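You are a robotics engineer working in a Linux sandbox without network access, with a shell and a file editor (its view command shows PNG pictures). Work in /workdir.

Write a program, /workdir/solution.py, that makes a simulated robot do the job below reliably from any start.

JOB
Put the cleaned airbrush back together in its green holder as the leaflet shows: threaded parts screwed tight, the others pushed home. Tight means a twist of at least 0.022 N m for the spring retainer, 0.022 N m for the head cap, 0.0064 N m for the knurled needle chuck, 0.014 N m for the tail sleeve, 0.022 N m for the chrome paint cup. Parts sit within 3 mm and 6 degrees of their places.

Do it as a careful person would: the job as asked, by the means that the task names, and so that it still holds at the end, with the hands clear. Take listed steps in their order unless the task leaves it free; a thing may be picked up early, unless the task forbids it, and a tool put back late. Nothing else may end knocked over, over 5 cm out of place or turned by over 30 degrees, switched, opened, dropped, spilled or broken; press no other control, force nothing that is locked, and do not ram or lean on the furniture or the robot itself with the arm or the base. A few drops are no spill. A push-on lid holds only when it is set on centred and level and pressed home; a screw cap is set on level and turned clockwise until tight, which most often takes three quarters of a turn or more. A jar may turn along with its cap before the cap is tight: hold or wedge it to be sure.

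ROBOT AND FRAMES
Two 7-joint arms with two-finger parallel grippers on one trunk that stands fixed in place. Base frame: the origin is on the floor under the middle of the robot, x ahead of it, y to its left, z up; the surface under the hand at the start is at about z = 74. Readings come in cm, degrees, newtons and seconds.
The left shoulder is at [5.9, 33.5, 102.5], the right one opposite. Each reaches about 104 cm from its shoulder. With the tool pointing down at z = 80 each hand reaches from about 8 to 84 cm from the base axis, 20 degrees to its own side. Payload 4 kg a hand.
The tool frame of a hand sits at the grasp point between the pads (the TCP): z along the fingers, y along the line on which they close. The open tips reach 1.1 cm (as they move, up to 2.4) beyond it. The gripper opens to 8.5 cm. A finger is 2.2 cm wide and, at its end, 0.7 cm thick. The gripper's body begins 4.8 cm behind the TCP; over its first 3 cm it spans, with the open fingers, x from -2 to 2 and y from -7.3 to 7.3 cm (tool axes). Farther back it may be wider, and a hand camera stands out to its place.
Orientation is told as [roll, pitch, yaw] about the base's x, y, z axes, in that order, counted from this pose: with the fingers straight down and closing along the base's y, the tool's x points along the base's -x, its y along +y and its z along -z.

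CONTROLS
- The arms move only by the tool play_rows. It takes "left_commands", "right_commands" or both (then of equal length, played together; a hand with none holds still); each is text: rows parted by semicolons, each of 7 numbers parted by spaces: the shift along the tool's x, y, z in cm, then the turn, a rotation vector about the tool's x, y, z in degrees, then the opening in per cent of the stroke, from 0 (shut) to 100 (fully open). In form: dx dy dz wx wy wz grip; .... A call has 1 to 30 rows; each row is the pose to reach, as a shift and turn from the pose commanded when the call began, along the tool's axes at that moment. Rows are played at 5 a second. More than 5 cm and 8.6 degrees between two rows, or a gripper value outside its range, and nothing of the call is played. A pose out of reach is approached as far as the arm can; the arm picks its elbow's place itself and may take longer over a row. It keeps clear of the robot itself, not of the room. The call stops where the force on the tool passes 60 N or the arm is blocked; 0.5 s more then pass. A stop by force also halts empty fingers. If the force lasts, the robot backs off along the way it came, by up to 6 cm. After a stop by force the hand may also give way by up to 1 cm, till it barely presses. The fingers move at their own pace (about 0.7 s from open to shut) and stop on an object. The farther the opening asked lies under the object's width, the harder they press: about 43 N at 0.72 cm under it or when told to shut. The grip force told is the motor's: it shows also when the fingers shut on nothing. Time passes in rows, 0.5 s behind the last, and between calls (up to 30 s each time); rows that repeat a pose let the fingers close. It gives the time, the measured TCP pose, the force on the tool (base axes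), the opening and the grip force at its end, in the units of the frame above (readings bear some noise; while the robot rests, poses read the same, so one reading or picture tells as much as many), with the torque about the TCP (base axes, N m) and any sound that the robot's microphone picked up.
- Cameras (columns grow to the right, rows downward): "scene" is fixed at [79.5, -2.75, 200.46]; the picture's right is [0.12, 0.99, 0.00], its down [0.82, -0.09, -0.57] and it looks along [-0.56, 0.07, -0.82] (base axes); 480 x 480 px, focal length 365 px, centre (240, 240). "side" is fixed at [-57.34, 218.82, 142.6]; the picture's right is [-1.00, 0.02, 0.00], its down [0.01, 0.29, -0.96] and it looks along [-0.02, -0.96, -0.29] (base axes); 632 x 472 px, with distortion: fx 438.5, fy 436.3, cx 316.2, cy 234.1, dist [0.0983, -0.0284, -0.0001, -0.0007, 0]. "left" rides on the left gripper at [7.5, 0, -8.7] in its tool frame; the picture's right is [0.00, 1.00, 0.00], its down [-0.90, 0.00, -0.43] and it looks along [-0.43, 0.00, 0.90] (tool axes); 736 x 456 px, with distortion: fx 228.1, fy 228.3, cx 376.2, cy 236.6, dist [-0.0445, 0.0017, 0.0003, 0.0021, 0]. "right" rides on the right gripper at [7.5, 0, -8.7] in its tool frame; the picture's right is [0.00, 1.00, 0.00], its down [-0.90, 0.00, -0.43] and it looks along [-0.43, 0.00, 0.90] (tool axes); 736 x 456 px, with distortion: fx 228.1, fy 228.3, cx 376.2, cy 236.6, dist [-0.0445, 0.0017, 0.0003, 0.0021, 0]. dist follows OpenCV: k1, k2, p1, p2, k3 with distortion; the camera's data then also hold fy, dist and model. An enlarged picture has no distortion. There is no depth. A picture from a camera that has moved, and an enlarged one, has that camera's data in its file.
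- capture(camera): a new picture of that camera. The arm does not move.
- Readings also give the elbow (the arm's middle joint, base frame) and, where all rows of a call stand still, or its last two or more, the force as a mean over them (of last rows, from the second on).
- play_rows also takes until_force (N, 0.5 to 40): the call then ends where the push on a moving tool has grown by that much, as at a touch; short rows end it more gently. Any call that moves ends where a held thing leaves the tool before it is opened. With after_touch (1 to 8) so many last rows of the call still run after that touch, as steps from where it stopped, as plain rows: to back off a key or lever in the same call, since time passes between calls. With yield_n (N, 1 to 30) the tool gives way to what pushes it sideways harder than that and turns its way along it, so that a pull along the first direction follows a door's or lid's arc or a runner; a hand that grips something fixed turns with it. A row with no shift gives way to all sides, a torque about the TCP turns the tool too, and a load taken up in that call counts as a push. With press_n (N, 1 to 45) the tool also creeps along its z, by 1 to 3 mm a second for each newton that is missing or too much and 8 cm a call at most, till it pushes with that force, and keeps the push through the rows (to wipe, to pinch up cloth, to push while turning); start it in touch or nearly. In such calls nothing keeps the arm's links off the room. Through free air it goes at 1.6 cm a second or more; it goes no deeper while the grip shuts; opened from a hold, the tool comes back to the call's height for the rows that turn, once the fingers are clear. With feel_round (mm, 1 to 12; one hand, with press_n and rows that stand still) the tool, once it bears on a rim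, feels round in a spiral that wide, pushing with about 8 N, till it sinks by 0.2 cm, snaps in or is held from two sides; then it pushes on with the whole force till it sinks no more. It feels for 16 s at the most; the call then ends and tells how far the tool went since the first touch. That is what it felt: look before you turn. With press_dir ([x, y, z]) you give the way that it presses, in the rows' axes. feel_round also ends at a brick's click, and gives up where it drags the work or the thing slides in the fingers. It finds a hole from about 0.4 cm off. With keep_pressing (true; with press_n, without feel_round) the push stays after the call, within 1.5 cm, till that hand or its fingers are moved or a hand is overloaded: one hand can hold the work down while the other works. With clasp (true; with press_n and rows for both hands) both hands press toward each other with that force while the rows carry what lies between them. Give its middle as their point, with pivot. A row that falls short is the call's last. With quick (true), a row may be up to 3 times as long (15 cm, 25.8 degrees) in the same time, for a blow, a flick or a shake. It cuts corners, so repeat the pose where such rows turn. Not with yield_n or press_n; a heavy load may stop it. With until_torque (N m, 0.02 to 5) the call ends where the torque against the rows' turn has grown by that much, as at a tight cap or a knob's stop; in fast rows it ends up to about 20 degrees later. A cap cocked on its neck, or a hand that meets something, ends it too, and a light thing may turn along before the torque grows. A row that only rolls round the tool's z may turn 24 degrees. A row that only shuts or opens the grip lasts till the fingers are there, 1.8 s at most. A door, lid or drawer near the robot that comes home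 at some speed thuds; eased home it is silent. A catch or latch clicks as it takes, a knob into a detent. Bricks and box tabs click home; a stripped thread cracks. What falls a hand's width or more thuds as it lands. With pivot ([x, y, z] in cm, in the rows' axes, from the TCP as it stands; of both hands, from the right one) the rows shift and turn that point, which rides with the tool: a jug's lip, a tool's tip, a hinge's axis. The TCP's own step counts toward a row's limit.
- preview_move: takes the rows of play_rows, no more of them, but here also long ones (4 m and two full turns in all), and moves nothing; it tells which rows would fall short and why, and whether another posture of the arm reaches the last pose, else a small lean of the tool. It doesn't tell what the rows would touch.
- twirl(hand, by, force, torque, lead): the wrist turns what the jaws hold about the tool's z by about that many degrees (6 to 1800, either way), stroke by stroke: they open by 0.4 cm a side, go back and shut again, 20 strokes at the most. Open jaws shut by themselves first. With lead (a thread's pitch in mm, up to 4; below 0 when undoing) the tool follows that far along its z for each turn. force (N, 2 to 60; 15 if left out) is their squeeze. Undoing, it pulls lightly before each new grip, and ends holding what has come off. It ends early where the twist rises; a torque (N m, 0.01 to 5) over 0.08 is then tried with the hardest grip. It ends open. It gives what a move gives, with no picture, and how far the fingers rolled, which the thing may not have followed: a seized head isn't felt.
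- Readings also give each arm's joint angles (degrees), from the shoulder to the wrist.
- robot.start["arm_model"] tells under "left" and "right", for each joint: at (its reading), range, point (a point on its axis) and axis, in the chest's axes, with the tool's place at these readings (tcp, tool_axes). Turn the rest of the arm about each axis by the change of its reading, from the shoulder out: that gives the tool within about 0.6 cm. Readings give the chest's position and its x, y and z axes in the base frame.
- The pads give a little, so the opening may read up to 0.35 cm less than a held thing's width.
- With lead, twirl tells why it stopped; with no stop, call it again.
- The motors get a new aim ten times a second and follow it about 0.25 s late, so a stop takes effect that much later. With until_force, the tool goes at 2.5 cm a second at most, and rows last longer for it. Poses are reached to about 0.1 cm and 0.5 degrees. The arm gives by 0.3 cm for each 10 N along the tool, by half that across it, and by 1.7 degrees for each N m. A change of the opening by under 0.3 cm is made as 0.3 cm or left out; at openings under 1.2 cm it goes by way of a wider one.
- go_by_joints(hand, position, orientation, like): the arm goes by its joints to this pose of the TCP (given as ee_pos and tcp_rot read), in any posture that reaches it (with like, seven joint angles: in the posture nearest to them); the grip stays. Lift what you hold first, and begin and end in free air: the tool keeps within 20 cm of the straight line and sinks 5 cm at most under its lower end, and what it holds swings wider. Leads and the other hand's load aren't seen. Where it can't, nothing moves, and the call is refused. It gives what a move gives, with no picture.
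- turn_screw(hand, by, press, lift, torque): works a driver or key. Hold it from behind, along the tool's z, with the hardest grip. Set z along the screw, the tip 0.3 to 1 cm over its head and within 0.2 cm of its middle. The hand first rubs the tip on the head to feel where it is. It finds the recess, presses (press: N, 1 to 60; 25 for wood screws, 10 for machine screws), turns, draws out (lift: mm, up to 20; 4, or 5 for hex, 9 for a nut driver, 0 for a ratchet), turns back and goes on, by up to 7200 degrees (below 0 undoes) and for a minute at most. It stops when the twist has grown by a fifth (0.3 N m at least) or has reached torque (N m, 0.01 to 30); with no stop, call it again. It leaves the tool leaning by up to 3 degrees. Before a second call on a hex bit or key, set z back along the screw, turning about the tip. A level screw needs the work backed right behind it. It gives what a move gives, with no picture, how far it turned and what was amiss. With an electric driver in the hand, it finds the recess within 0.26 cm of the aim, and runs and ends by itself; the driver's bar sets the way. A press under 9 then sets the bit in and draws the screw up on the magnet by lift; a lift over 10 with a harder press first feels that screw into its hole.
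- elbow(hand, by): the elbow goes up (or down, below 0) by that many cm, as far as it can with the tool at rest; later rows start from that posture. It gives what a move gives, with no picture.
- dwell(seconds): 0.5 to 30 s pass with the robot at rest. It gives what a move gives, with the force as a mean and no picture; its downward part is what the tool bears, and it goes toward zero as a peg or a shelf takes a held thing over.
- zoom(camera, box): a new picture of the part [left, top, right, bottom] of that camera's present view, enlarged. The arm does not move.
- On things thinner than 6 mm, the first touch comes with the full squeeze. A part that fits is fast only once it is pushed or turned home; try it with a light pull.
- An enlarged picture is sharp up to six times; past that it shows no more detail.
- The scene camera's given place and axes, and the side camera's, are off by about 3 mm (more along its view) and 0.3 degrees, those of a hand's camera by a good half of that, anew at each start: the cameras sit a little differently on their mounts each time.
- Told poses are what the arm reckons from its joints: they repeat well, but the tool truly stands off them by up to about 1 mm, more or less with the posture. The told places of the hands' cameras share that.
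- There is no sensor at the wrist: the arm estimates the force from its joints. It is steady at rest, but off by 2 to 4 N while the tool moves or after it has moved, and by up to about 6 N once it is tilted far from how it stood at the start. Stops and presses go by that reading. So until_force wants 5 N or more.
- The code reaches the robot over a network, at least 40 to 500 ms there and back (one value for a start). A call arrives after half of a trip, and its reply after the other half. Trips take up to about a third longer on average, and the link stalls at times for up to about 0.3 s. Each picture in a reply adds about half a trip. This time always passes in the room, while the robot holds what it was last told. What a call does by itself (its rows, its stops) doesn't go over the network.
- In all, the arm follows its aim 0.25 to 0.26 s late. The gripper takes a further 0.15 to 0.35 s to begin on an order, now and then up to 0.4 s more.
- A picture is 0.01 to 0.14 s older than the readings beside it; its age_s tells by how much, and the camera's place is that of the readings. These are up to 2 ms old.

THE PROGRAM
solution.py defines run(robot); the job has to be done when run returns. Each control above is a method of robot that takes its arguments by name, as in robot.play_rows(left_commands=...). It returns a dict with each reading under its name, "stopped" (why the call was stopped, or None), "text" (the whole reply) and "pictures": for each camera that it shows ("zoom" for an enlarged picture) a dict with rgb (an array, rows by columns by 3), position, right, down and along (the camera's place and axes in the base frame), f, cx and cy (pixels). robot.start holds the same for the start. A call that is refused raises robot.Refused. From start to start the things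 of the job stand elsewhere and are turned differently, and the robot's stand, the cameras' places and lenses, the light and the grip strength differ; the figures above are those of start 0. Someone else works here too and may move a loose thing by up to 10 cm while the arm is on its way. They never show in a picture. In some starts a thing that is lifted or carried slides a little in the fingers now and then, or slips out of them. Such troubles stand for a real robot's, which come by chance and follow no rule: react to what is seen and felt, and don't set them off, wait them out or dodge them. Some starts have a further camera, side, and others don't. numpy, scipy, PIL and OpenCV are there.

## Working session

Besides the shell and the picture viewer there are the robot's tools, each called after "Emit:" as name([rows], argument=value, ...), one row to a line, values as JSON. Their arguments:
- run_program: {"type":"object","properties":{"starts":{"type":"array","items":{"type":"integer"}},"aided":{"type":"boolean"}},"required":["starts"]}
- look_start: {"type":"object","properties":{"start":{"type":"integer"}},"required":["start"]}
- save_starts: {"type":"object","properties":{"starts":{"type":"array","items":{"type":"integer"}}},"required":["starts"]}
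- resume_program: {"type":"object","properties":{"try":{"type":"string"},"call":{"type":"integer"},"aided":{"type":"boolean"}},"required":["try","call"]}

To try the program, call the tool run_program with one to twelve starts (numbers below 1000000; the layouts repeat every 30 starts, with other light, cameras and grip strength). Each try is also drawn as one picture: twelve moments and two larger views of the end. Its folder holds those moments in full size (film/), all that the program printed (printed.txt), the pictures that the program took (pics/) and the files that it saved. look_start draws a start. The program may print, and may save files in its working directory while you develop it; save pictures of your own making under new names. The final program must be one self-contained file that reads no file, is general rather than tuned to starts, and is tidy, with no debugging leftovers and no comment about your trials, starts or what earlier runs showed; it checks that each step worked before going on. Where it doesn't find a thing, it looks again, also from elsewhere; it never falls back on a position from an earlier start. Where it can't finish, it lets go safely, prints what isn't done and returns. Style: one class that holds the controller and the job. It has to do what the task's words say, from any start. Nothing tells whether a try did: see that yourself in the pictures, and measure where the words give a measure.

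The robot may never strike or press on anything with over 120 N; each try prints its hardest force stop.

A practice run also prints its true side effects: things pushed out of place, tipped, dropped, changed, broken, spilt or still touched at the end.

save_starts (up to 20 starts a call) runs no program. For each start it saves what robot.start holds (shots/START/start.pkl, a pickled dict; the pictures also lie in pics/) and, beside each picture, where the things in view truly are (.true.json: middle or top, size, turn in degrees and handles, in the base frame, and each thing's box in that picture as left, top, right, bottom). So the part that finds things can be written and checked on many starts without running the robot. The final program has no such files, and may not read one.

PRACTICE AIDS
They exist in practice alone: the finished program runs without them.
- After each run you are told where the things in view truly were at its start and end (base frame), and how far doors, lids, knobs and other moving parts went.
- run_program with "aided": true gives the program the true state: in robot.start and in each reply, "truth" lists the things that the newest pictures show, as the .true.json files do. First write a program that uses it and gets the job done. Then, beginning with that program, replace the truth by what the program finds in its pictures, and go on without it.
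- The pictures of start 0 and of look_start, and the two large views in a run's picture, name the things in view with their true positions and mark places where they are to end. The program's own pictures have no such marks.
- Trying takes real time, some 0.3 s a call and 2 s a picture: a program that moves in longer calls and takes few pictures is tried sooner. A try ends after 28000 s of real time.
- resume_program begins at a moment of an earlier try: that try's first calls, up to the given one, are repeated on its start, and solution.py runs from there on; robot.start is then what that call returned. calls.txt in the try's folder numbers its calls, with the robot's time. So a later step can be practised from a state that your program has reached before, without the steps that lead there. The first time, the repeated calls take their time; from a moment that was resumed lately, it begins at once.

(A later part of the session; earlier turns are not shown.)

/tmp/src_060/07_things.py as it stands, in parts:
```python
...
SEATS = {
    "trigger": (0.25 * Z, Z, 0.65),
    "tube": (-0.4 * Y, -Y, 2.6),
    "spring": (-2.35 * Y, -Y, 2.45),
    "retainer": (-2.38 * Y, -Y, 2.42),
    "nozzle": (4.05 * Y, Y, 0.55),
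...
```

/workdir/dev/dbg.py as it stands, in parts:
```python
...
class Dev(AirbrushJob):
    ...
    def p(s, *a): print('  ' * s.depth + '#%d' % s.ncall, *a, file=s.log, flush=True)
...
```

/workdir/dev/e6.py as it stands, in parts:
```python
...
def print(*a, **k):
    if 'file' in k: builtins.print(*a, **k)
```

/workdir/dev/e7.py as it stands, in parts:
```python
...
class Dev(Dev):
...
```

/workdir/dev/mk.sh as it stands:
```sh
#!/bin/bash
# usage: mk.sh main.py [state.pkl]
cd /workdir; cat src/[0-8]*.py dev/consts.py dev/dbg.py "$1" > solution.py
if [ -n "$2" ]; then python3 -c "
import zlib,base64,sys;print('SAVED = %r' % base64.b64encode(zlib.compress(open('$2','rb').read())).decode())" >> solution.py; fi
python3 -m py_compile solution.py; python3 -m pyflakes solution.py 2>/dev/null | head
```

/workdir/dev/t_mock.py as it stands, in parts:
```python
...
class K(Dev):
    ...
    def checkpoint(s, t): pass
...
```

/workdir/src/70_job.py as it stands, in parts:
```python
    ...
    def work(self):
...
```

```bash
cd /workdir; cat dev/dbg.py | head -90; ls -d runs/05[3-9]* runs/060* | tr '\n' ' '; for d in runs/057_*; do echo $d; grep -E "== state" $d/log.txt | cut -c1-60 | tr '\n' ';'; ls $d/pics | wc -l; done
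```

```text
import pickle, sys, types, time, base64, zlib, traceback, os
np.set_printoptions(precision=2, suppress=True, linewidth=200)
L, R = HANDS; LIMIT = 4700
KEY = dict(holder='airbrush holder', barrel='barrel', cup='chrome', lid='cup lid', trigger='trigger', tube='needle tube', spring='return spring', retainer='retainer', nozzle='nozzle', cap='head cap', needle='long needle', chuck='chuck', tail='tail sleeve')
STATE = ('aim', 'opening', 'mount', 'snapped', 'popped', 'board', 'table_edge', 'loose', 'refuted', 'failed_grips', 'last_seen', 'watch_error', 'holding', 'steadying', 'barrel', 'short', 'done')
class Dev(AirbrushJob):
    ncall = 0; nfit = 0; depth = 0; KEEP = True
    def __init__(s, robot):
        if 'arm_model' not in robot.start: robot.start['arm_model'] = ARM_MODEL
        robot.start.setdefault('pictures', {})
        for h in HANDS:
            if h not in robot.start['pictures']:
                robot.start['pictures'][h] = dict(LENS, rgb=np.zeros((456, 736, 3), np.uint8))
        s.truth = {}; s.t0 = time.time(); s.log = open('log.txt', 'w') if hasattr(robot, 'play_rows') else sys.stdout
        super().__init__(robot)
    def p(s, *a): print('  ' * s.depth + '#%d' % s.ncall, *a, file=s.log, flush=True)
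    def call(s, control, **kw):
        if time.time() - s.t0 > LIMIT: raise SystemError('time is up')
        try: r = super().call(control, **kw)
        except s.robot.Refused as e: s.p('REFUSED', control, e, kw if control == 'go_by_joints' else ''); raise
        finally: s.ncall += 1
        for t in r.get('truth', []): s.truth[t['name']] = t
        if control not in ('zoom', 'capture'):
            out = [l for l in r['text'].split('\n') if l and not l.startswith(('t:', 'left_', 'right_', 'chest', 'left joints allow', 'right joints allow', 'stops so far', 'hardest press', 'head pan')) and 'as was asked' not in l and l not in ('fingers rolled: 80.0', 'strokes: 1')]
            if out: s.p('>>', ' | '.join(out)[:300])
        return r
    def say(s, h, tag='', q=False):
        N = s.now; s.p(tag, h[0], N[h + '_ee_pos'], 'F', np.round(s.force(h), 1), 'w', N[h + '_width'], round(N[h + '_finger_force']), *([N[h + '_tcp_rot'], np.round(N[h + '_joint angles'])] if q else []))
    def shot(s, h, P, times=6, name=None):
        v = s.look(h, P, times)
        if name:
            cv2.imwrite(name + '.png', v['rgb'][:, :, ::-1]); pickle.dump((v, dict(s.truth), {k: s.pose(k) for k in HANDS}), open(name + '.pkl', 'wb'))
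        return v
    def true(s, name):
        t = [t for k, t in s.truth.items() if KEY[name] in k]
        return t and 'true %s y%.0f t%.0f' % (t[0]['centre'], t[0]['yaw'], t[0]['tilt']) or ''
    def mid(s, name, pose):
        o = skin(MODELS[name]); a, x = pose
        return '%s t%.1f h%.1f' % (a + x @ (o.min(0) + o.max(0)) / 2, angle_between(x[:, 2], Z), heading(x[:, 2] if name in PARTS else x[:, 1]))
    def fit(s, views, model, at, axes, *a, **k):
        t = time.process_time(); r = super().fit(views, model, at, axes, *a, **k); who = sys._getframe(1).f_code.co_name
        if who not in ('recognise', 'overview', 'reconcile', 'identify') and s.log is not sys.stdout:
            s.nfit += 1; s.p('fit%d' % s.nfit, who, 's%.2f' % r[2], 'by', r[0] - at, Rotation.from_matrix(r[1] @ axes.T).as_rotvec(degrees=True).round(1), '%.1fs' % (time.process_time() - t))
            if s.KEEP:
                V = [dict(v, edges={}, rgb=cv2.imencode('.jpg', v['rgb'], [1, 97])[1]) for v in views]
                open(f'fit{s.nfit}.pkz', 'wb').write(zlib.compress(pickle.dumps((V, model, at, axes, a, k, r)), 1))
        return r
    def identify(s, name, views, spot, eye):
        if s.log is not sys.stdout:
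            V = [dict(v, edges={}, rgb=cv2.imencode('.jpg', v['rgb'], [1, 97])[1]) for v in views]
            open(f'id{s.ncall}.pkz', 'wb').write(zlib.compress(pickle.dumps((V, name, spot, eye, s.true(name))), 1)); s.checkpoint('identify')
        return super().identify(name, views, spot, eye)
    def checkpoint(s, tag):
        pickle.dump({k: getattr(s, k) for k in STATE if hasattr(s, k)} | dict(ncall=s.ncall), open(f'state_{s.ncall}.pkl', 'wb')); s.p('== state', tag, 'real %.0f cpu %.0f sim %.0f' % (time.time() - s.t0, time.process_time(), s.now['t']), s.now['left_elbow'], s.now['right_elbow'])
    def restore(s):
        if 'SAVED' in globals(): s.__dict__.update(pickle.loads(zlib.decompress(base64.b64decode(SAVED))))
        return 'SAVED' in globals()
def traced(name, after=None, point=False):
    def f(s, *a, **k):
        if point: s.checkpoint(name)
        s.p(name, *[x for x in a if isinstance(x, (str, int, float))]); s.depth += 1
        try:
            r = getattr(AirbrushJob, name)(s, *a, **k)
            if after: after(s, r, *a)
            return r
        except Trouble as t:
            if not hasattr(t, 'told'):
                t.told = 1; s.p('TROUBLE', t, [f.name for f in traceback.extract_tb(t.__traceback__) if f.name != 'f'][-4:])
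                for h in HANDS: s.say(h, '', 1)
            raise
        finally: s.depth -= 1
    if hasattr(AirbrushJob, name): setattr(Dev, name, f)
traced('recognise', lambda s, R, *a: [s.p('->', r[0], 's%.2f' % r[2], s.mid(r[0], r[1]), s.true(r[0])) for r in sorted(R, key=lambda r: -r[2])[:1]] or s.p('-> none at', a[1], s.true(a[0][0])))
traced('back_on_stand', lambda s, r, *a: s.p('-> s%.2f' % r[2], s.true(r[0])))
traced('locate', lambda s, r, n, *a: s.p('->', s.mid(n, s.loose[n]), s.true(n)))
traced('squeeze', lambda s, r, h, *a: s.say(h, '->', 1))
traced('measure_held', lambda s, r, h, *a: s.p('-> in hand', s.holding[h][1][0], s.holding[h][1][1][:, 2], s.mid(s.held(h), s.held_pose(h)), s.true(s.held(h))))
traced('creep', lambda s, r, h, n, g, l, f: s.p('-> push %.1f short %.2f' % (r, s.held_short(h, n)), s.pose(h)[0], 'dF', (s.force(h) - f).round(1), 'w', s.width(h)))
traced('measure_short', lambda s, r, h, n: s.p('-> short %.2f' % s.short[n], s.mid(n, s.seat_pose(n, s.short[n])), s.true(n), 'barrel', s.barrel[0], s.true('barrel')))
traced('inspect', lambda s, R, *a: [s.p('->', r[0], 's%.2f' % r[2], s.mid(r[0], r[1]), s.true(r[0])) for r in sorted(R, key=lambda r: -r[2])[:2]] or s.p('-> none at', a[1], s.true(a[0][0])))
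traced('look_at_seat', lambda s, r, n, *a: n in s.missing() or s.p('-> IN SEAT', n, s.short.get(n), s.true(n)))
traced('touch_down', lambda s, r, h, *a: s.say(h, '->'))
traced('look_closely', lambda s, r, p, t: s.p('-> at', p, r and r[0]['tools'][r[0]['hand']][0]))
traced('overview', point=True)
for n in ('put_elsewhere', 'move_holder', 'seat_barrel', 'fit_part', 'hand_over', 'line_up', 'enter', 'push_home', 'screw_tight', 'grip_again', 'steady_barrel', 'watch'): traced(n, point=True)
for n in ('take', 'pick_up', 'sight', 'slide_in', 'grasp', 'put_down', 'recover', 'set_up', 'get_ready'): traced(n)
runs/053_start1 runs/053_start12 runs/053_start18 runs/053_start7 runs/054_start0 runs/054_start1 runs/054_start10 runs/054_start12 runs/054_start13 runs/054_start16 runs/054_start18 runs/054_start3 runs/054_start4 runs/054_start5 runs/055_start0 runs/055_start1 runs/055_start10 runs/055_start12 runs/055_start13 runs/055_start16 runs/055_start18 runs/055_start2 runs/055_start3 runs/055_start4 runs/055_start5 runs/055_start7 runs/056_start0 runs/056_start1 runs/056_start10 runs/056_start12 runs/056_start13 runs/056_start16 runs/056_start18 runs/056_start2 runs/056_start3 runs/056_start4 runs/056_start5 runs/056_start7 runs/057_start0 runs/057_start11 runs/057_start14 runs/057_start15 runs/057_start17 runs/057_start19 runs/057_start2 runs/057_start3 runs/057_start4 runs/057_start6 runs/057_start8 runs/057_start9 runs/058_start0 runs/058_start10 runs/058_start14 runs/058_start15 runs/058_start17 runs/058_start2 runs/058_start3 runs/058_start4 runs/058_start6 runs/058_start7 runs/058_start8 runs/058_start9 runs/059_start0 runs/059_start10 runs/059_start11 runs/059_start14 runs/059_start15 runs/059_start17 runs/059_start19 runs/059_start2 runs/059_start6 runs/059_start7 runs/059_start8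 runs/059_start9 runs/060_start0 runs/060_start10 runs/060_start11 runs/060_start14 runs/060_start15 runs/060_start19 runs/060_start4 runs/060_start5 runs/060_start6 runs/060_start7 runs/060_start8 runs/060_start9 runs/057_start0
  #18 == state find real 50 cpu 4 sim 66 [7.01, 18.0, 141.79;  #60 == state put_elsewhere real 209 cpu 42 sim 102 [10.69,;  #89 == state put_elsewhere real 266 cpu 45 sim 174 [31.99,;  #116 == state seat_barrel real 314 cpu 50 sim 223 [28.9, 1;    #116 == state move_holder real 314 cpu 50 sim 223 [28.9,;  #171 == state seat_barrel real 460 cpu 60 sim 332 [10.71, ;  #187 == state move_holder real 514 cpu 67 sim 357 [10.71, ;  #217 == state move_holder real 571 cpu 72 sim 416 [12.11, ;#217 == state fit_part real 571 cpu 72 sim 416 [12.11, 16.19;  #236 == state watch real 595 cpu 73 sim 449 [15.61, 16.39,;  #241 == state line_up real 605 cpu 74 sim 459 [43.08, 48.7;  #251 == state enter real 621 cpu 77 sim 468 [42.99, 48.81,;  #259 == state push_home real 636 cpu 77 sim 483 [42.99, 48;  #269 == state move_holder real 660 cpu 77 sim 495 [42.99, ;#269 == state fit_part real 660 cpu 77 sim 495 [42.99, 48.81;  #292 == state steady_barrel real 690 cpu 78 sim 531 [15.81;  #306 == state line_up real 734 cpu 83 sim 560 [10.6, 10.91;  #338 == state find real 880 cpu 87 sim 623 [15.7, 16.39, 1;  #344 == state move_holder real 889 cpu 90 sim 628 [10.91, ;#344 == state fit_part real 889 cpu 90 sim 628 [10.91, 14.9,;  #355 == state find real 906 cpu 91 sim 651 [15.21, 7.0, 13;  #361 == state move_holder real 916 cpu 94 sim 656 [10.91, ;#361 == state fit_part real 916 cpu 94 sim 656 [10.91, 15.11;    #379 == state hand_over real 949 cpu 96 sim 688 [14.3, 2;  #402 == state steady_barrel real 1006 cpu 98 sim 734 [15.6;  #417 == state line_up real 1049 cpu 103 sim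 766 [10.6, 10.;  #427 == state enter real 1106 cpu 107 sim 777 [10.5, 10.98;  #435 == state push_home real 1168 cpu 107 sim 797 [10.59, ;  #447 == state move_holder real 1242 cpu 107 sim 817 [10.49;#447 == state fit_part real 1242 cpu 107 sim 817 [10.49, 11.;  #468 == state steady_barrel real 1363 cpu 108 sim 850 [10.;  #468 == state line_up real 1363 cpu 108 sim 850 [10.59, 11;  #480 == state enter real 1429 cpu 112 sim 865 [10.59, 11.0;  #491 == state push_home real 1499 cpu 112 sim 888 [10.59, ;  #495 == state move_holder real 1510 cpu 112 sim 892 [10.6,;#495 == state fit_part real 1510 cpu 112 sim 892 [10.6, 10.9;  #517 == state steady_barrel real 1637 cpu 113 sim 927 [10.;  #517 == state line_up real 1637 cpu 113 sim 927 [10.5, 11.;  #528 == state enter real 1708 cpu 119 sim 942 [10.5, 11.0,;  #724 == state move_holder real 3436 cpu 120 sim 1386 [7.18;#724 == state fit_part real 3436 cpu 120 sim 1386 [7.18, 16.;  #727 == state steady_barrel real 3445 cpu 120 sim 1395 [7.;  #741 == state line_up real 3489 cpu 126 sim 1417 [10.6, 11;  #753 == state enter real 3669 cpu 134 sim 1434 [10.6, 11.0;  #895 == state screw_tight real 5123 cpu 135 sim 1761 [10.7;  #908 == state find real 5169 cpu 135 sim 1782 [7.29, 17.81;  #920 == state move_holder real 5194 cpu 143 sim 1796 [11.1;#920 == state fit_part real 5194 cpu 143 sim 1796 [11.14, 15;      #920 == state put_elsewhere real 5194 cpu 143 sim 1796;  #920 == state find real 5196 cpu 144 sim 1796 [11.14, 15.2;  #954 == state move_holder real 5254 cpu 167 sim 1821 [11.0;#954 == state fit_part real 5254 cpu 167 sim 1821 [11.09, 17;      #954 == state put_elsewhere real 5254 cpu 167 sim 1821;  #954 == state move_holder real 5255 cpu 168 sim 1821 [11.0;#954 == state fit_part real 5255 cpu 168 sim 1821 [11.09, 17;  #972 == state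 steady_barrel real 5283 cpu 169 sim 1864 [13;  #986 == state line_up real 5326 cpu 174 sim 1896 [13.51, 1;  #999 == state enter real 5412 cpu 178 sim 1912 [42.61, 51.;  #1010 == state push_home real 5544 cpu 178 sim 1946 [42.2,;  #1027 == state move_holder real 5683 cpu 178 sim 1980 [40.;#1027 == state fit_part real 5683 cpu 178 sim 1980 [40.38, 5;  #1052 == state steady_barrel real 5727 cpu 179 sim 2033 [1;  #1066 == state line_up real 5768 cpu 185 sim 2065 [13.31, ;  #1078 == state enter real 5855 cpu 190 sim 2081 [43.41, 49;  #1090 == state screw_tight real 5938 cpu 190 sim 2105 [43.;  #1129 == state move_holder real 6632 cpu 191 sim 2272 [37.;#1129 == state fit_part real 6632 cpu 191 sim 2272 [37.99, 5;  #1154 == state steady_barrel real 6730 cpu 192 sim 2316 [1;  #1172 == state line_up real 6792 cpu 197 sim 2350 [10.71, ;  #1184 == state enter real 6911 cpu 203 sim 2369 [10.71, 11;  #1193 == state push_home real 7029 cpu 203 sim 2401 [10.71;  #1195 == state grip_again real 7041 cpu 203 sim 2405 [10.7;  #1204 == state find real 7086 cpu 203 sim 2421 [7.19, 17.8;  #1223 == state move_holder real 7140 cpu 222 sim 2436 [11.;#1223 == state fit_part real 7140 cpu 222 sim 2436 [11.1, 15;  #1234 == state find real 7160 cpu 225 sim 2480 [16.29, 15.;  #1240 == state move_holder real 7174 cpu 229 sim 2486 [11.;#1240 == state fit_part real 7174 cpu 229 sim 2486 [11.0, 15;  #1251 == state find real 7194 cpu 231 sim 2513 [15.0, 13.9;  #1263 == state move_holder real 7225 cpu 242 sim 2520 [11.;#1263 == state fit_part real 7225 cpu 242 sim 2520 [11.09, 1;  #1274 == state move_holder real 7244 cpu 244 sim 2554 [24.;#1274 == state fit_part real 7244 cpu 244 sim 2554 [24.81, 1;  #1291 == state steady_barrel real 7269 cpu 244 sim 2584 [1;  #1305 == state line_up real 7326 cpu 251 sim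 2616 [10.69, ;  #1316 == state enter real 7423 cpu 255 sim 2630 [10.6, 11.;  #1323 == state screw_tight real 7497 cpu 255 sim 2648 [10.;  #1342 == state find real 7732 cpu 255 sim 2707 [7.29, 17.5;  #1363 == state move_holder real 7771 cpu 265 sim 2722 [11.;#1363 == state fit_part real 7771 cpu 265 sim 2722 [11.2, 15;      #1363 == state put_elsewhere real 7771 cpu 266 sim 272;  #1363 == state find real 7773 cpu 267 sim 2722 [11.2, 15.6;  #1397 == state move_holder real 7835 cpu 288 sim 2750 [11.;#1397 == state fit_part real 7835 cpu 288 sim 2750 [11.09, 1;      #1397 == state put_elsewhere real 7835 cpu 288 sim 275;  #1408 == state find real 7857 cpu 291 sim 2784 [16.61, 16.;  #1462 == state move_holder real 7969 cpu 331 sim 2826 [12.;#1462 == state fit_part real 7969 cpu 331 sim 2826 [12.11, 1;      #1462 == state put_elsewhere real 7969 cpu 331 sim 282;  #1462 == state move_holder real 7972 cpu 332 sim 2826 [12.;#1462 == state fit_part real 7972 cpu 332 sim 2826 [12.11, 1;  #1479 == state steady_barrel real 8002 cpu 333 sim 2870 [1;  #1497 == state line_up real 8069 cpu 340 sim 2906 [10.32, ;  #1509 == state enter real 8182 cpu 347 sim 2922 [10.32, 11;  #1521 == state screw_tight real 8284 cpu 347 sim 2950 [10.;  #1529 == state grip_again real 8328 cpu 348 sim 2962 [10.3;  #1538 == state find real 8372 cpu 348 sim 2980 [7.19, 17.7;  #1546 == state move_holder real 8391 cpu 353 sim 2995 [11.;#1546 == state fit_part real 8391 cpu 353 sim 2995 [11.09, 1;#1552 == state end real 8400 cpu 353 sim 3011 [4.9, -3.79, 1;750
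runs/057_start11
< truncated lines 92-108 >
...    #574 == state put_elsewhere real 2700 cpu 139 sim 1221;  #574 == state find real 2705 cpu 144 sim 1221 [18.3, 15.22;  #628 == state move_holder real 2819 cpu 189 sim 1299 [18.2;#628 == state fit_part real 2819 cpu 189 sim 1299 [18.28, 15;  #639 == state find real 2843 cpu 193 sim 1350 [24.89, 26.0;  #693 == state move_holder real 2961 cpu 236 sim 1408 [18.2;#693 == state fit_part real 2961 cpu 236 sim 1408 [18.29, 15;      #693 == state put_elsewhere real 2961 cpu 236 sim 1408;  #704 == state move_holder real 2988 cpu 243 sim 1456 [15.7;#704 == state fit_part real 2988 cpu 243 sim 1456 [15.71, 13;  #723 == state steady_barrel real 3023 cpu 244 sim 1487 [22;  #737 == state line_up real 3084 cpu 250 sim 1521 [22.8, 23;  #749 == state enter real 3196 cpu 255 sim 1538 [36.9, 59.7;  #763 == state screw_tight real 3332 cpu 255 sim 1568 [36.1;  #781 == state find real 3616 cpu 256 sim 1622 [32.79, 57.8;  #801 == state move_holder real 3690 cpu 269 sim 1637 [18.6;#801 == state fit_part real 3690 cpu 269 sim 1637 [18.69, 17;      #801 == state put_elsewhere real 3690 cpu 269 sim 1637;  #829 == state move_holder real 3840 cpu 273 sim 1716 [25.9;#829 == state fit_part real 3840 cpu 273 sim 1716 [25.99, 37;    #847 == state hand_over real 3896 cpu 276 sim 1752 [24.8;  #874 == state steady_barrel real 4054 cpu 279 sim 1812 [22;  #888 == state line_up real 4105 cpu 286 sim 1847 [22.8, 23;  #900 == state enter real 4189 cpu 291 sim 1864 [36.8, 59.7;  #908 == state screw_tight real 4255 cpu 291 sim 1886 [35.7;  #949 == state move_holder real 4920 cpu 292 sim 2063 [37.1;#949 == state fit_part real 4920 cpu 292 sim 2063 [37.11, 59;  #972 == state steady_barrel real 4996 cpu 293 sim 2107 [25;  #986 == state line_up real 5048 cpu 300 sim 2141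 [15.5, 10;  #998 == state enter real 5146 cpu 307 sim 2161 [15.5, 10.1;  #1012 == state push_home real 5288 cpu 307 sim 2205 [15.5,;  #1014 == state grip_again real 5300 cpu 307 sim 2209 [15.5;  #1025 == state push_home real 5381 cpu 307 sim 2232 [15.5,;  #1033 == state move_holder real 5417 cpu 308 sim 2242 [15.;#1033 == state fit_part real 5417 cpu 308 sim 2242 [15.5, 10;  #1052 == state steady_barrel real 5530 cpu 309 sim 2277 [1;  #1052 == state line_up real 5530 cpu 309 sim 2277 [15.5, 1;  #1064 == state enter real 5616 cpu 314 sim 2294 [15.5, 10.;  #1075 == state screw_tight real 5697 cpu 314 sim 2321 [15.;  #1114 == state move_holder real 6353 cpu 314 sim 2501 [15.;#1114 == state fit_part real 6353 cpu 314 sim 2501 [15.5, 10;  #1136 == state steady_barrel real 6498 cpu 316 sim 2542 [1;  #1136 == state line_up real 6498 cpu 316 sim 2542 [15.5, 1;  #1148 == state enter real 6605 cpu 325 sim 2559 [15.5, 10.;  #1160 == state screw_tight real 6724 cpu 325 sim 2592 [15.;#1197 == state fit_part real 7477 cpu 325 sim 2768 [15.49, 1;    #1222 == state hand_over real 7564 cpu 328 sim 2815 [33.;  #1249 == state watch real 7648 cpu 330 sim 2871 [24.99, 25;  #1254 == state line_up real 7665 cpu 332 sim 2882 [34.79, ;  #1264 == state enter real 7697 cpu 338 sim 2893 [34.79, 60;  #1273 == state screw_tight real 7724 cpu 338 sim 2914 [34.;#1312 == state fit_part real 8119 cpu 338 sim 3094 [34.79, 6;  #1334 == state watch real 8158 cpu 341 sim 3133 [25.69, 20;  #1340 == state line_up real 8177 cpu 344 sim 3148 [25.69, ;  #1350 == state enter real 8212 cpu 355 sim 3160 [12.78, 18;  #1360 == state push_home real 8238 cpu 355 sim 3188 [13.1,;  #1376 == state grip_again real 8341 cpu 355 sim 3224 [12.1;  #1379 == state push_home real 8347 cpu 355 sim 3229 [13.1,;#1386 == state end real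 8406 cpu 355 sim 3250 [13.3, 14.6, 1;696
runs/057_start8
  #18 == state find real 70 cpu 4 sim 80 [6.19, 19.6, 142.41;  #32 == state put_elsewhere real 156 cpu 21 sim 85 [10.61, ;  #57 == state put_elsewhere real 201 cpu 23 sim 145 [32.97,;  #84 == state seat_barrel real 248 cpu 27 sim 199 [17.7, 18;    #84 == state move_holder real 248 cpu 27 sim 199 [17.7, ;  #138 == state move_holder real 387 cpu 40 sim 301 [11.5, 1;  #163 == state move_holder real 445 cpu 45 sim 356 [11.89, ;#163 == state fit_part real 445 cpu 45 sim 356 [11.89, 19.41;  #182 == state watch real 472 cpu 46 sim 388 [17.79, 18.69,;  #188 == state line_up real 486 cpu 47 sim 400 [39.02, 55.8;  #198 == state enter real 506 cpu 52 sim 410 [38.89, 55.81,;  #209 == state push_home real 527 cpu 52 sim 430 [38.89, 55;  #219 == state move_holder real 552 cpu 52 sim 442 [38.89, ;#219 == state fit_part real 552 cpu 52 sim 442 [38.89, 55.81;  #241 == state steady_barrel real 577 cpu 53 sim 477 [17.69;  #259 == state line_up real 620 cpu 57 sim 511 [8.79, 10.38;  #291 == state find real 783 cpu 61 sim 574 [17.68, 18.69, ;  #297 == state move_holder real 792 cpu 64 sim 579 [10.61, ;#297 == state fit_part real 792 cpu 64 sim 579 [10.61, 16.2,;  #308 == state find real 808 cpu 66 sim 603 [14.41, 8.99, 1;  #314 == state move_holder real 817 cpu 69 sim 608 [10.8, 1;#314 == state fit_part real 817 cpu 69 sim 608 [10.8, 16.19,;    #342 == state hand_over real 904 cpu 72 sim 652 [15.19, ;  #371 == state steady_barrel real 966 cpu 73 sim 706 [17.6,;  #385 == state line_up real 1010 cpu 79 sim 737 [8.92, 10.5;  #395 == state enter real 1058 cpu 83 sim 748 [8.92, 10.59,;  #407 == state push_home real 1131 cpu 83 sim 773 [8.92, 10;  #420 == state move_holder real 1196 cpu 83 sim 792 [8.91, ;#420 == state fit_part real 1196 cpu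 83 sim 792 [8.91, 10.5,;  #439 == state steady_barrel real 1308 cpu 84 sim 823 [8.9,;  #439 == state line_up real 1308 cpu 84 sim 823 [8.9, 10.59;  #451 == state enter real 1379 cpu 87 sim 840 [8.9, 10.59, ;  #463 == state push_home real 1450 cpu 87 sim 864 [8.9, 10.;  #468 == state move_holder real 1465 cpu 88 sim 869 [8.9, 1;#468 == state fit_part real 1465 cpu 88 sim 869 [8.9, 10.59,;  #487 == state steady_barrel real 1586 cpu 89 sim 901 [8.83;  #487 == state line_up real 1586 cpu 89 sim 901 [8.83, 10.8;  #498 == state enter real 1665 cpu 95 sim 917 [8.83, 10.8, ;  #504 == state screw_tight real 1753 cpu 95 sim 941 [8.91, ;  #540 == state move_holder real 2271 cpu 95 sim 1107 [8.89,;#540 == state fit_part real 2271 cpu 95 sim 1107 [8.89, 10.7;  #570 == state steady_barrel real 2349 cpu 96 sim 1160 [14.;  #584 == state line_up real 2391 cpu 103 sim 1193 [14.69, 1;  #597 == state enter real 2463 cpu 108 sim 1209 [41.0, 54.3;  #604 == state push_home real 2559 cpu 108 sim 1240 [40.3, ;  #618 == state move_holder real 2671 cpu 108 sim 1271 [38.7;#618 == state fit_part real 2671 cpu 108 sim 1271 [38.7, 57.;  #648 == state steady_barrel real 2719 cpu 109 sim 1331 [14;  #662 == state line_up real 2765 cpu 116 sim 1364 [14.6, 17;  #674 == state enter real 2858 cpu 121 sim 1380 [41.99, 52.;  #681 == state screw_tight real 2933 cpu 121 sim 1399 [41.8;  #719 == state move_holder real 3732 cpu 122 sim 1567 [36.6;#719 == state fit_part real 3732 cpu 122 sim 1567 [36.68, 60;  #743 == state steady_barrel real 3872 cpu 123 sim 1609 [17;  #757 == state line_up real 3951 cpu 130 sim 1641 [8.71, 10;  #768 == state enter real 4083 cpu 138 sim 1660 [8.71, 10.2;  #779 == state push_home real 4185 cpu 138 sim 1696 [8.71, ;  #781 == state grip_again real 4196 cpu 138 sim 1700 [8.71,;  #788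 == state push_home real 4264 cpu 138 sim 1718 [8.59, ;  #794 == state move_holder real 4286 cpu 138 sim 1724 [8.69;#794 == state fit_part real 4286 cpu 138 sim 1724 [8.69, 10.;  #818 == state steady_barrel real 4411 cpu 139 sim 1763 [8.;  #818 == state line_up real 4411 cpu 139 sim 1763 [8.69, 10;  #830 == state enter real 4493 cpu 144 sim 1780 [8.69, 10.2;  #842 == state screw_tight real 4568 cpu 144 sim 1804 [8.69;  #883 == state move_holder real 5271 cpu 145 sim 1982 [5.0,;#883 == state fit_part real 5271 cpu 145 sim 1982 [5.0, 16.8;  #888 == state steady_barrel real 5278 cpu 145 sim 1994 [5.;  #918 == state grip_again real 5389 cpu 156 sim 2035 [8.6, ;  #925 == state screw_tight real 5420 cpu 156 sim 2049 [8.6,;  #935 == state move_holder real 5531 cpu 157 sim 2081 [8.61;#935 == state fit_part real 5531 cpu 157 sim 2081 [8.61, 10.;  #954 == state steady_barrel real 5638 cpu 158 sim 2114 [8.;  #954 == state line_up real 5638 cpu 158 sim 2114 [8.61, 10;  #966 == state enter real 5720 cpu 167 sim 2130 [8.61, 10.3;  #978 == state screw_tight real 5803 cpu 167 sim 2160 [8.61;  #1018 == state move_holder real 6367 cpu 167 sim 2338 [4.8;#1018 == state fit_part real 6367 cpu 167 sim 2338 [4.81, 16;  #1023 == state steady_barrel real 6376 cpu 167 sim 2349 [4;  #1051 == state grip_again real 6497 cpu 182 sim 2395 [8.9,;  #1057 == state screw_tight real 6533 cpu 182 sim 2410 [8.9;#1067 == state fit_part real 6668 cpu 182 sim 2443 [8.91, 10;    #1089 == state hand_over real 6757 cpu 185 sim 2484 [29.;  #1116 == state watch real 6845 cpu 187 sim 2537 [17.68, 18;  #1121 == state line_up real 6864 cpu 189 sim 2549 [39.09, ;  #1132 == state enter real 6899 cpu 198 sim 2562 [39.09, 55;  #1138 == state screw_tight real 6918 cpu 198 sim 2580 [39.;#1176 == state fit_part real 7238 cpu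 198 sim 2752 [39.09, 5;  #1200 == state watch real 7272 cpu 201 sim 2792 [17.69, 18;  #1205 == state line_up real 7286 cpu 203 sim 2804 [39.8, 5;  #1215 == state enter real 7313 cpu 212 sim 2814 [39.8, 54.;  #1225 == state push_home real 7337 cpu 212 sim 2837 [39.8,;#1242 == state end real 7412 cpu 212 sim 2871 [34.8, 54.09, ;398
runs/057_start9
  #18 == state find real 60 cpu 4 sim 79 [13.69, 12.7, 138.6;  #42 == state put_elsewhere real 180 cpu 30 sim 85 [20.4, 1;  #65 == state seat_barrel real 227 cpu 34 sim 161 [32.29, 1;    #65 == state move_holder real 227 cpu 34 sim 161 [32.29,;  #120 == state move_holder real 370 cpu 46 sim 262 [20.9, 1;  #145 == state move_holder real 428 cpu 51 sim 318 [17.92, ;#145 == state fit_part real 428 cpu 51 sim 318 [17.92, 16.71;  #164 == state watch real 456 cpu 52 sim 350 [24.51, 23.28,;  #169 == state line_up real 467 cpu 54 sim 360 [40.49, 52.7;  #179 == state enter real 486 cpu 58 sim 370 [40.49, 52.7, ;  #185 == state push_home real 503 cpu 58 sim 385 [40.49, 52;  #196 == state move_holder real 532 cpu 58 sim 398 [40.49, ;#196 == state fit_part real 532 cpu 58 sim 398 [40.49, 52.7,;  #218 == state steady_barrel real 556 cpu 59 sim 432 [24.41;  #237 == state line_up real 599 cpu 63 sim 467 [16.0, 8.21,;  #249 == state enter real 673 cpu 67 sim 483 [16.1, 8.21, 1;  #256 == state push_home real 745 cpu 67 sim 503 [16.1, 8.2;  #267 == state move_holder real 814 cpu 67 sim 520 [16.1, 8;#267 == state fit_part real 814 cpu 67 sim 520 [16.1, 8.21, ;  #286 == state steady_barrel real 907 cpu 68 sim 551 [16.0,;  #286 == state line_up real 907 cpu 68 sim 551 [16.0, 8.19,;  #298 == state enter real 970 cpu 71 sim 566 [16.0, 8.19, 1;  #305 == state push_home real 1038 cpu 72 sim 590 [16.01, 8;  #309 == state move_holder real 1050 cpu 72 sim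 594 [16.01,;#309 == state fit_part real 1050 cpu 72 sim 594 [16.01, 8.19;  #329 == state steady_barrel real 1152 cpu 73 sim 627 [16.0;  #329 == state line_up real 1152 cpu 73 sim 627 [16.09, 8.2;  #341 == state enter real 1215 cpu 79 sim 643 [16.09, 8.21,;  #352 == state screw_tight real 1312 cpu 79 sim 669 [16.11,;  #388 == state move_holder real 1836 cpu 80 sim 837 [16.1, ;#388 == state fit_part real 1836 cpu 80 sim 837 [16.1, 8.2, ;  #414 == state steady_barrel real 1898 cpu 80 sim 882 [22.7;  #428 == state line_up real 1935 cpu 86 sim 914 [22.7, 21.0;  #442 == state enter real 1996 cpu 89 sim 929 [41.29, 53.4,;  #521 == state push_home real 2461 cpu 90 sim 1077 [40.89, ;  #543 == state find real 2594 cpu 90 sim 1122 [35.28, 54.8,;  #599 == state move_holder real 2700 cpu 135 sim 1178 [21.0;#599 == state fit_part real 2700 cpu 135 sim 1178 [21.0, 13.;      #599 == state put_elsewhere real 2700 cpu 135 sim 1178;  #599 == state find real 2701 cpu 136 sim 1178 [21.0, 13.09;  #653 == state find real 2805 cpu 180 sim 1241 [20.9, 12.99;  #707 == state move_holder real 2914 cpu 224 sim 1302 [21.0;#707 == state fit_part real 2914 cpu 224 sim 1302 [21.0, 13.;  #718 == state move_holder real 2934 cpu 226 sim 1343 [24.3;#718 == state fit_part real 2934 cpu 226 sim 1343 [24.31, 23;  #736 == state steady_barrel real 2969 cpu 227 sim 1376 [23;  #750 == state line_up real 3017 cpu 233 sim 1408 [23.0, 20;  #761 == state enter real 3106 cpu 239 sim 1423 [41.79, 52.;  #776 == state screw_tight real 3216 cpu 239 sim 1456 [41.6;  #796 == state find real 3452 cpu 239 sim 1533 [35.41, 54.7;  #804 == state move_holder real 3469 cpu 243 sim 1546 [20.5;#804 == state fit_part real 3469 cpu 243 sim 1546 [20.51, 15;    #820 == state hand_over real 3535 cpu 250 sim 1582 [24.3;  #857 == state steady_barrel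 real 3726 cpu 254 sim 1648 [22;  #872 == state line_up real 3815 cpu 260 sim 1681 [22.7, 20;  #883 == state enter real 3925 cpu 266 sim 1695 [41.8, 52.4;  #893 == state screw_tight real 4032 cpu 266 sim 1718 [41.6;  #932 == state move_holder real 4528 cpu 266 sim 1890 [39.6;#932 == state fit_part real 4528 cpu 266 sim 1890 [39.69, 55;  #955 == state steady_barrel real 4587 cpu 267 sim 1933 [24;  #974 == state line_up real 4635 cpu 272 sim 1969 [16.01, 8;  #986 == state enter real 4723 cpu 279 sim 1987 [16.01, 8.0;  #1085 == state push_home real 5511 cpu 280 sim 2215 [16.09;  #1087 == state grip_again real 5525 cpu 280 sim 2219 [16.0;  #1099 == state find real 5573 cpu 280 sim 2238 [12.2, 12.2;  #1107 == state move_holder real 5591 cpu 286 sim 2251 [20.;#1107 == state fit_part real 5591 cpu 286 sim 2251 [20.39, 1;      #1107 == state put_elsewhere real 5591 cpu 286 sim 225;  #1140 == state move_holder real 5682 cpu 291 sim 2322 [24.;#1140 == state fit_part real 5682 cpu 291 sim 2322 [24.49, 2;  #1171 == state find real 5756 cpu 293 sim 2372 [23.89, 8.6;  #1177 == state move_holder real 5769 cpu 299 sim 2379 [20.;#1177 == state fit_part real 5769 cpu 299 sim 2379 [20.5, 15;      #1177 == state put_elsewhere real 5769 cpu 299 sim 237;  #1177 == state move_holder real 5770 cpu 300 sim 2379 [20.;#1177 == state fit_part real 5770 cpu 300 sim 2379 [20.5, 15;  #1194 == state steady_barrel real 5793 cpu 301 sim 2412 [2;  #1203 == state find real 5828 cpu 306 sim 2437 [12.1, 12.1;  #1231 == state move_holder real 6033 cpu 398 sim 2526 [21.;#1231 == state fit_part real 6033 cpu 398 sim 2526 [21.0, 13;  #1231 == state steady_barrel real 6033 cpu 398 sim 2526 [2;  #1240 == state find real 6086 cpu 404 sim 2568 [11.58, 12.;  #1277 == state find real 6345 cpu 498 sim 2700 [24.6, 23.4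;  #1324 == state find real 6557 cpu 617 sim 2818 [21.0, 13.0;  #1358 == state find real 6776 cpu 726 sim 2937 [21.02, 13.;  #1390 == state find real 6965 cpu 831 sim 3049 [21.0, 12.9;  #1424 == state find real 7167 cpu 943 sim 3170 [21.01, 13.;  #1456 == state find real 7355 cpu 1043 sim 3289 [21.01, 13;  #1498 == state find real 7591 cpu 1180 sim 3433 [20.99, 13;  #1542 == state find real 7827 cpu 1310 sim 3578 [21.0, 13.;  #1582 == state find real 8097 cpu 1451 sim 3727 [21.0, 13.;  #1624 == state find real 8376 cpu 1605 sim 3894 [20.99, 13;#1631 == state end real 8402 cpu 1616 sim 3934 [20.49, 15.69;1292
```

```bash
cd /workdir; cat > solution.py <<'E'
import time
def run(robot):
    print('clock', time.time())
E
date -d '09:12' +%s; cat dev/consts.py | cut -c1-200 | head; grep -h "== state end" runs/057_*/log.txt | cut -c1-60; grep -n "^import\|^from" src/00_head.py
```

```text
1798708320
ARM_MODEL = {'left': {'at': [41.68, 21.5, -6.81, 81.43, 2.57, 77.18, 131.4], 'range': [[-175.0, 175.0], [-126.0, 126.0], [-175.0, 175.0], [2.0, 145.0], [-175.0, 175.0], [-117.0, 117.0], [-175.0, 175.0
LENS = {'f': 228.1, 'fy': 228.3, 'cx': 376.2, 'cy': 236.6, 'dist': [-0.0445, 0.0017, 0.0003, 0.0021, 0.0]}
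#1552 == state end real 8400 cpu 353 sim 3011 [4.9, -3.79, 1
#1009 == state end real 6817 cpu 167 sim 2593 [11.81, 13.61,
#1235 == state end real 8404 cpu 264 sim 2774 [8.0, 10.92, 1
#1373 == state end real 8414 cpu 201 sim 2912 [14.4, 11.62, 
#1141 == state end real 8400 cpu 192 sim 2853 [17.28, 10.0, 
#1009 == state end real 7216 cpu 178 sim 2386 [8.3, 18.39, 1
#1358 == state end real 8401 cpu 167 sim 2668 [15.31, 15.29,
#1393 == state end real 8431 cpu 266 sim 3204 [11.2, 12.99, 
#1807 == state end real 8405 cpu 2462 sim 4988 [12.3, 12.19,
#1386 == state end real 8406 cpu 355 sim 3250 [13.3, 14.6, 1
#1242 == state end real 7412 cpu 212 sim 2871 [34.8, 54.09, 
#1631 == state end real 8402 cpu 1616 sim 3934 [20.49, 15.69
6:import itertools
7:import re
8:import warnings
10:import cv2
11:import numpy as np
12:from scipy import ndimage, optimize, spatial
13:from scipy.spatial.transform import Rotation
```

Emit:
run_program(starts=[0])

```text
start 0: the program ran to its end; ended at 0 s after 0 calls; force stops 0; side effects: none; picture: runs/063_start0/film.png
truly, at the start (base frame, cm): airbrush holder middle [44.7, -6.0, 78.5], turned -172.0 degrees; bare airbrush barrel middle [32.7, -6.8, 75.5], turned 0.0 degrees; return spring middle [46.5, -18.0, 77.0], turned -90.0 degrees; trigger button middle [32.5, -18.0, 77.1], turned -90.0 degrees; needle tube middle [39.5, -18.0, 77.1], turned -90.0 degrees; spring retainer middle [32.5, -25.0, 76.9], turned -90.0 degrees; brass nozzle middle [36.0, 5.0, 77.3], turned -90.0 degrees; head cap middle [44.0, 5.0, 77.2], turned -90.0 degrees; long needle middle [39.5, -31.9, 80.8], turned -90.0 degrees; knurled needle chuck middle [39.5, -25.0, 77.1], turned -90.0 degrees; tail sleeve middle [46.5, -25.0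, 77.7], turned -90.0 degrees; chrome paint cup middle [27.1, -8.5, 75.4], turned -174.0 degrees; paint cup lid middle [30.4, 20.1, 75.8], turned -154.0 degrees; airbrush leaflet middle [69.0, -12.2, 87.3], turned -87.0 degrees; orange t-shirt middle [67.3, -60.2, 77.6], its own corners (two of the hem, then the upper outer ends) [[67.8, -68.1, 74.5], [66.9, -60.9, 74.5], [77.1, -55.2, 74.5], [59.6, -65.7, 74.5]], the middle of its top edge [69.6, -51.8, 74.9], 21% lying open; shirt basket middle [68.2, -60.5, 77.5], turned 0.0 degrees
truly, at the end (base frame, cm): airbrush holder middle [44.7, -6.0, 78.5], turned -172.0 degrees; bare airbrush barrel middle [32.7, -6.8, 75.5], turned 0.0 degrees; return spring middle [46.5, -18.0, 77.0], turned -90.0 degrees; trigger button middle [32.5, -18.0, 77.1], turned -90.0 degrees; needle tube middle [39.5, -18.0, 77.1], turned -90.0 degrees; spring retainer middle [32.5, -25.0, 76.9], turned -90.0 degrees; brass nozzle middle [36.0, 5.0, 77.3], turned -90.0 degrees; head cap middle [44.0, 5.0, 77.2], turned -90.0 degrees; long needle middle [39.5, -31.9, 80.8], turned -90.0 degrees; knurled needle chuck middle [39.5, -25.0, 77.1], turned -90.0 degrees; tail sleeve middle [46.5, -25.0, 77.7], turned -90.0 degrees; chrome paint cup middle [27.1, -8.5, 75.4], turned -174.0 degrees; paint cup lid middle [30.4, 20.1, 75.8], turned -154.0 degrees; airbrush leaflet middle [69.0, -12.2, 87.3], turned -87.0 degrees; orange t-shirt middle [67.3, -60.2, 77.6], its own corners (two of the hem, then the upper outer ends) [[67.8, -68.1, 74.5], [66.9, -60.9, 74.5], [77.1, -55.2, 74.5], [59.6, -65.7, 74.5]], the middle of its top edge [69.6, -51.8, 74.9], 21% lying open; shirt basket middle [68.2, -60.5, 77.5], turned 0.0 degrees
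clock 1798701356.4076178
```

```bash
cd /workdir; cat src/*.py > final_candidate.py; python3 -m pyflakes final_candidate.py; C=$(date -d '09:17' +%s); cat > dev/e8.py <<E
LIMIT = 10 ** 9; Dev.KEEP = False
def run(robot):
    global LIMIT
    if time.time() < $C: LIMIT = $C - time.time()
    j = Dev(robot)
    try: j.work()
    except SystemError: print('cut off by the practice time limit; not done', [n for n in SEATS if n not in j.done])
    except BaseException: j.p(traceback.format_exc()); raise
    finally: j.checkpoint('end')
E
dev/mk.sh dev/e8.py; tail -12 solution.py; grep -n "except" src/*.py | grep -v Trouble
```

```text
traced('overview', point=True)
for n in ('put_elsewhere', 'move_holder', 'seat_barrel', 'fit_part', 'hand_over', 'line_up', 'enter', 'push_home', 'screw_tight', 'grip_again', 'steady_barrel', 'watch'): traced(n, point=True)
for n in ('take', 'pick_up', 'sight', 'slide_in', 'grasp', 'put_down', 'recover', 'set_up', 'get_ready'): traced(n)
LIMIT = 10 ** 9; Dev.KEEP = False
def run(robot):
    global LIMIT
    if time.time() < 1798708620: LIMIT = 1798708620 - time.time()
    j = Dev(robot)
    try: j.work()
    except SystemError: print('cut off by the practice time limit; not done', [n for n in SEATS if n not in j.done])
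    except BaseException: j.p(traceback.format_exc()); raise
    finally: j.checkpoint('end')
src/10_motion.py:210:        except self.robot.Refused:
src/60_parts.py:258:        except Missed:
python3.13: No module named pyflakes
```

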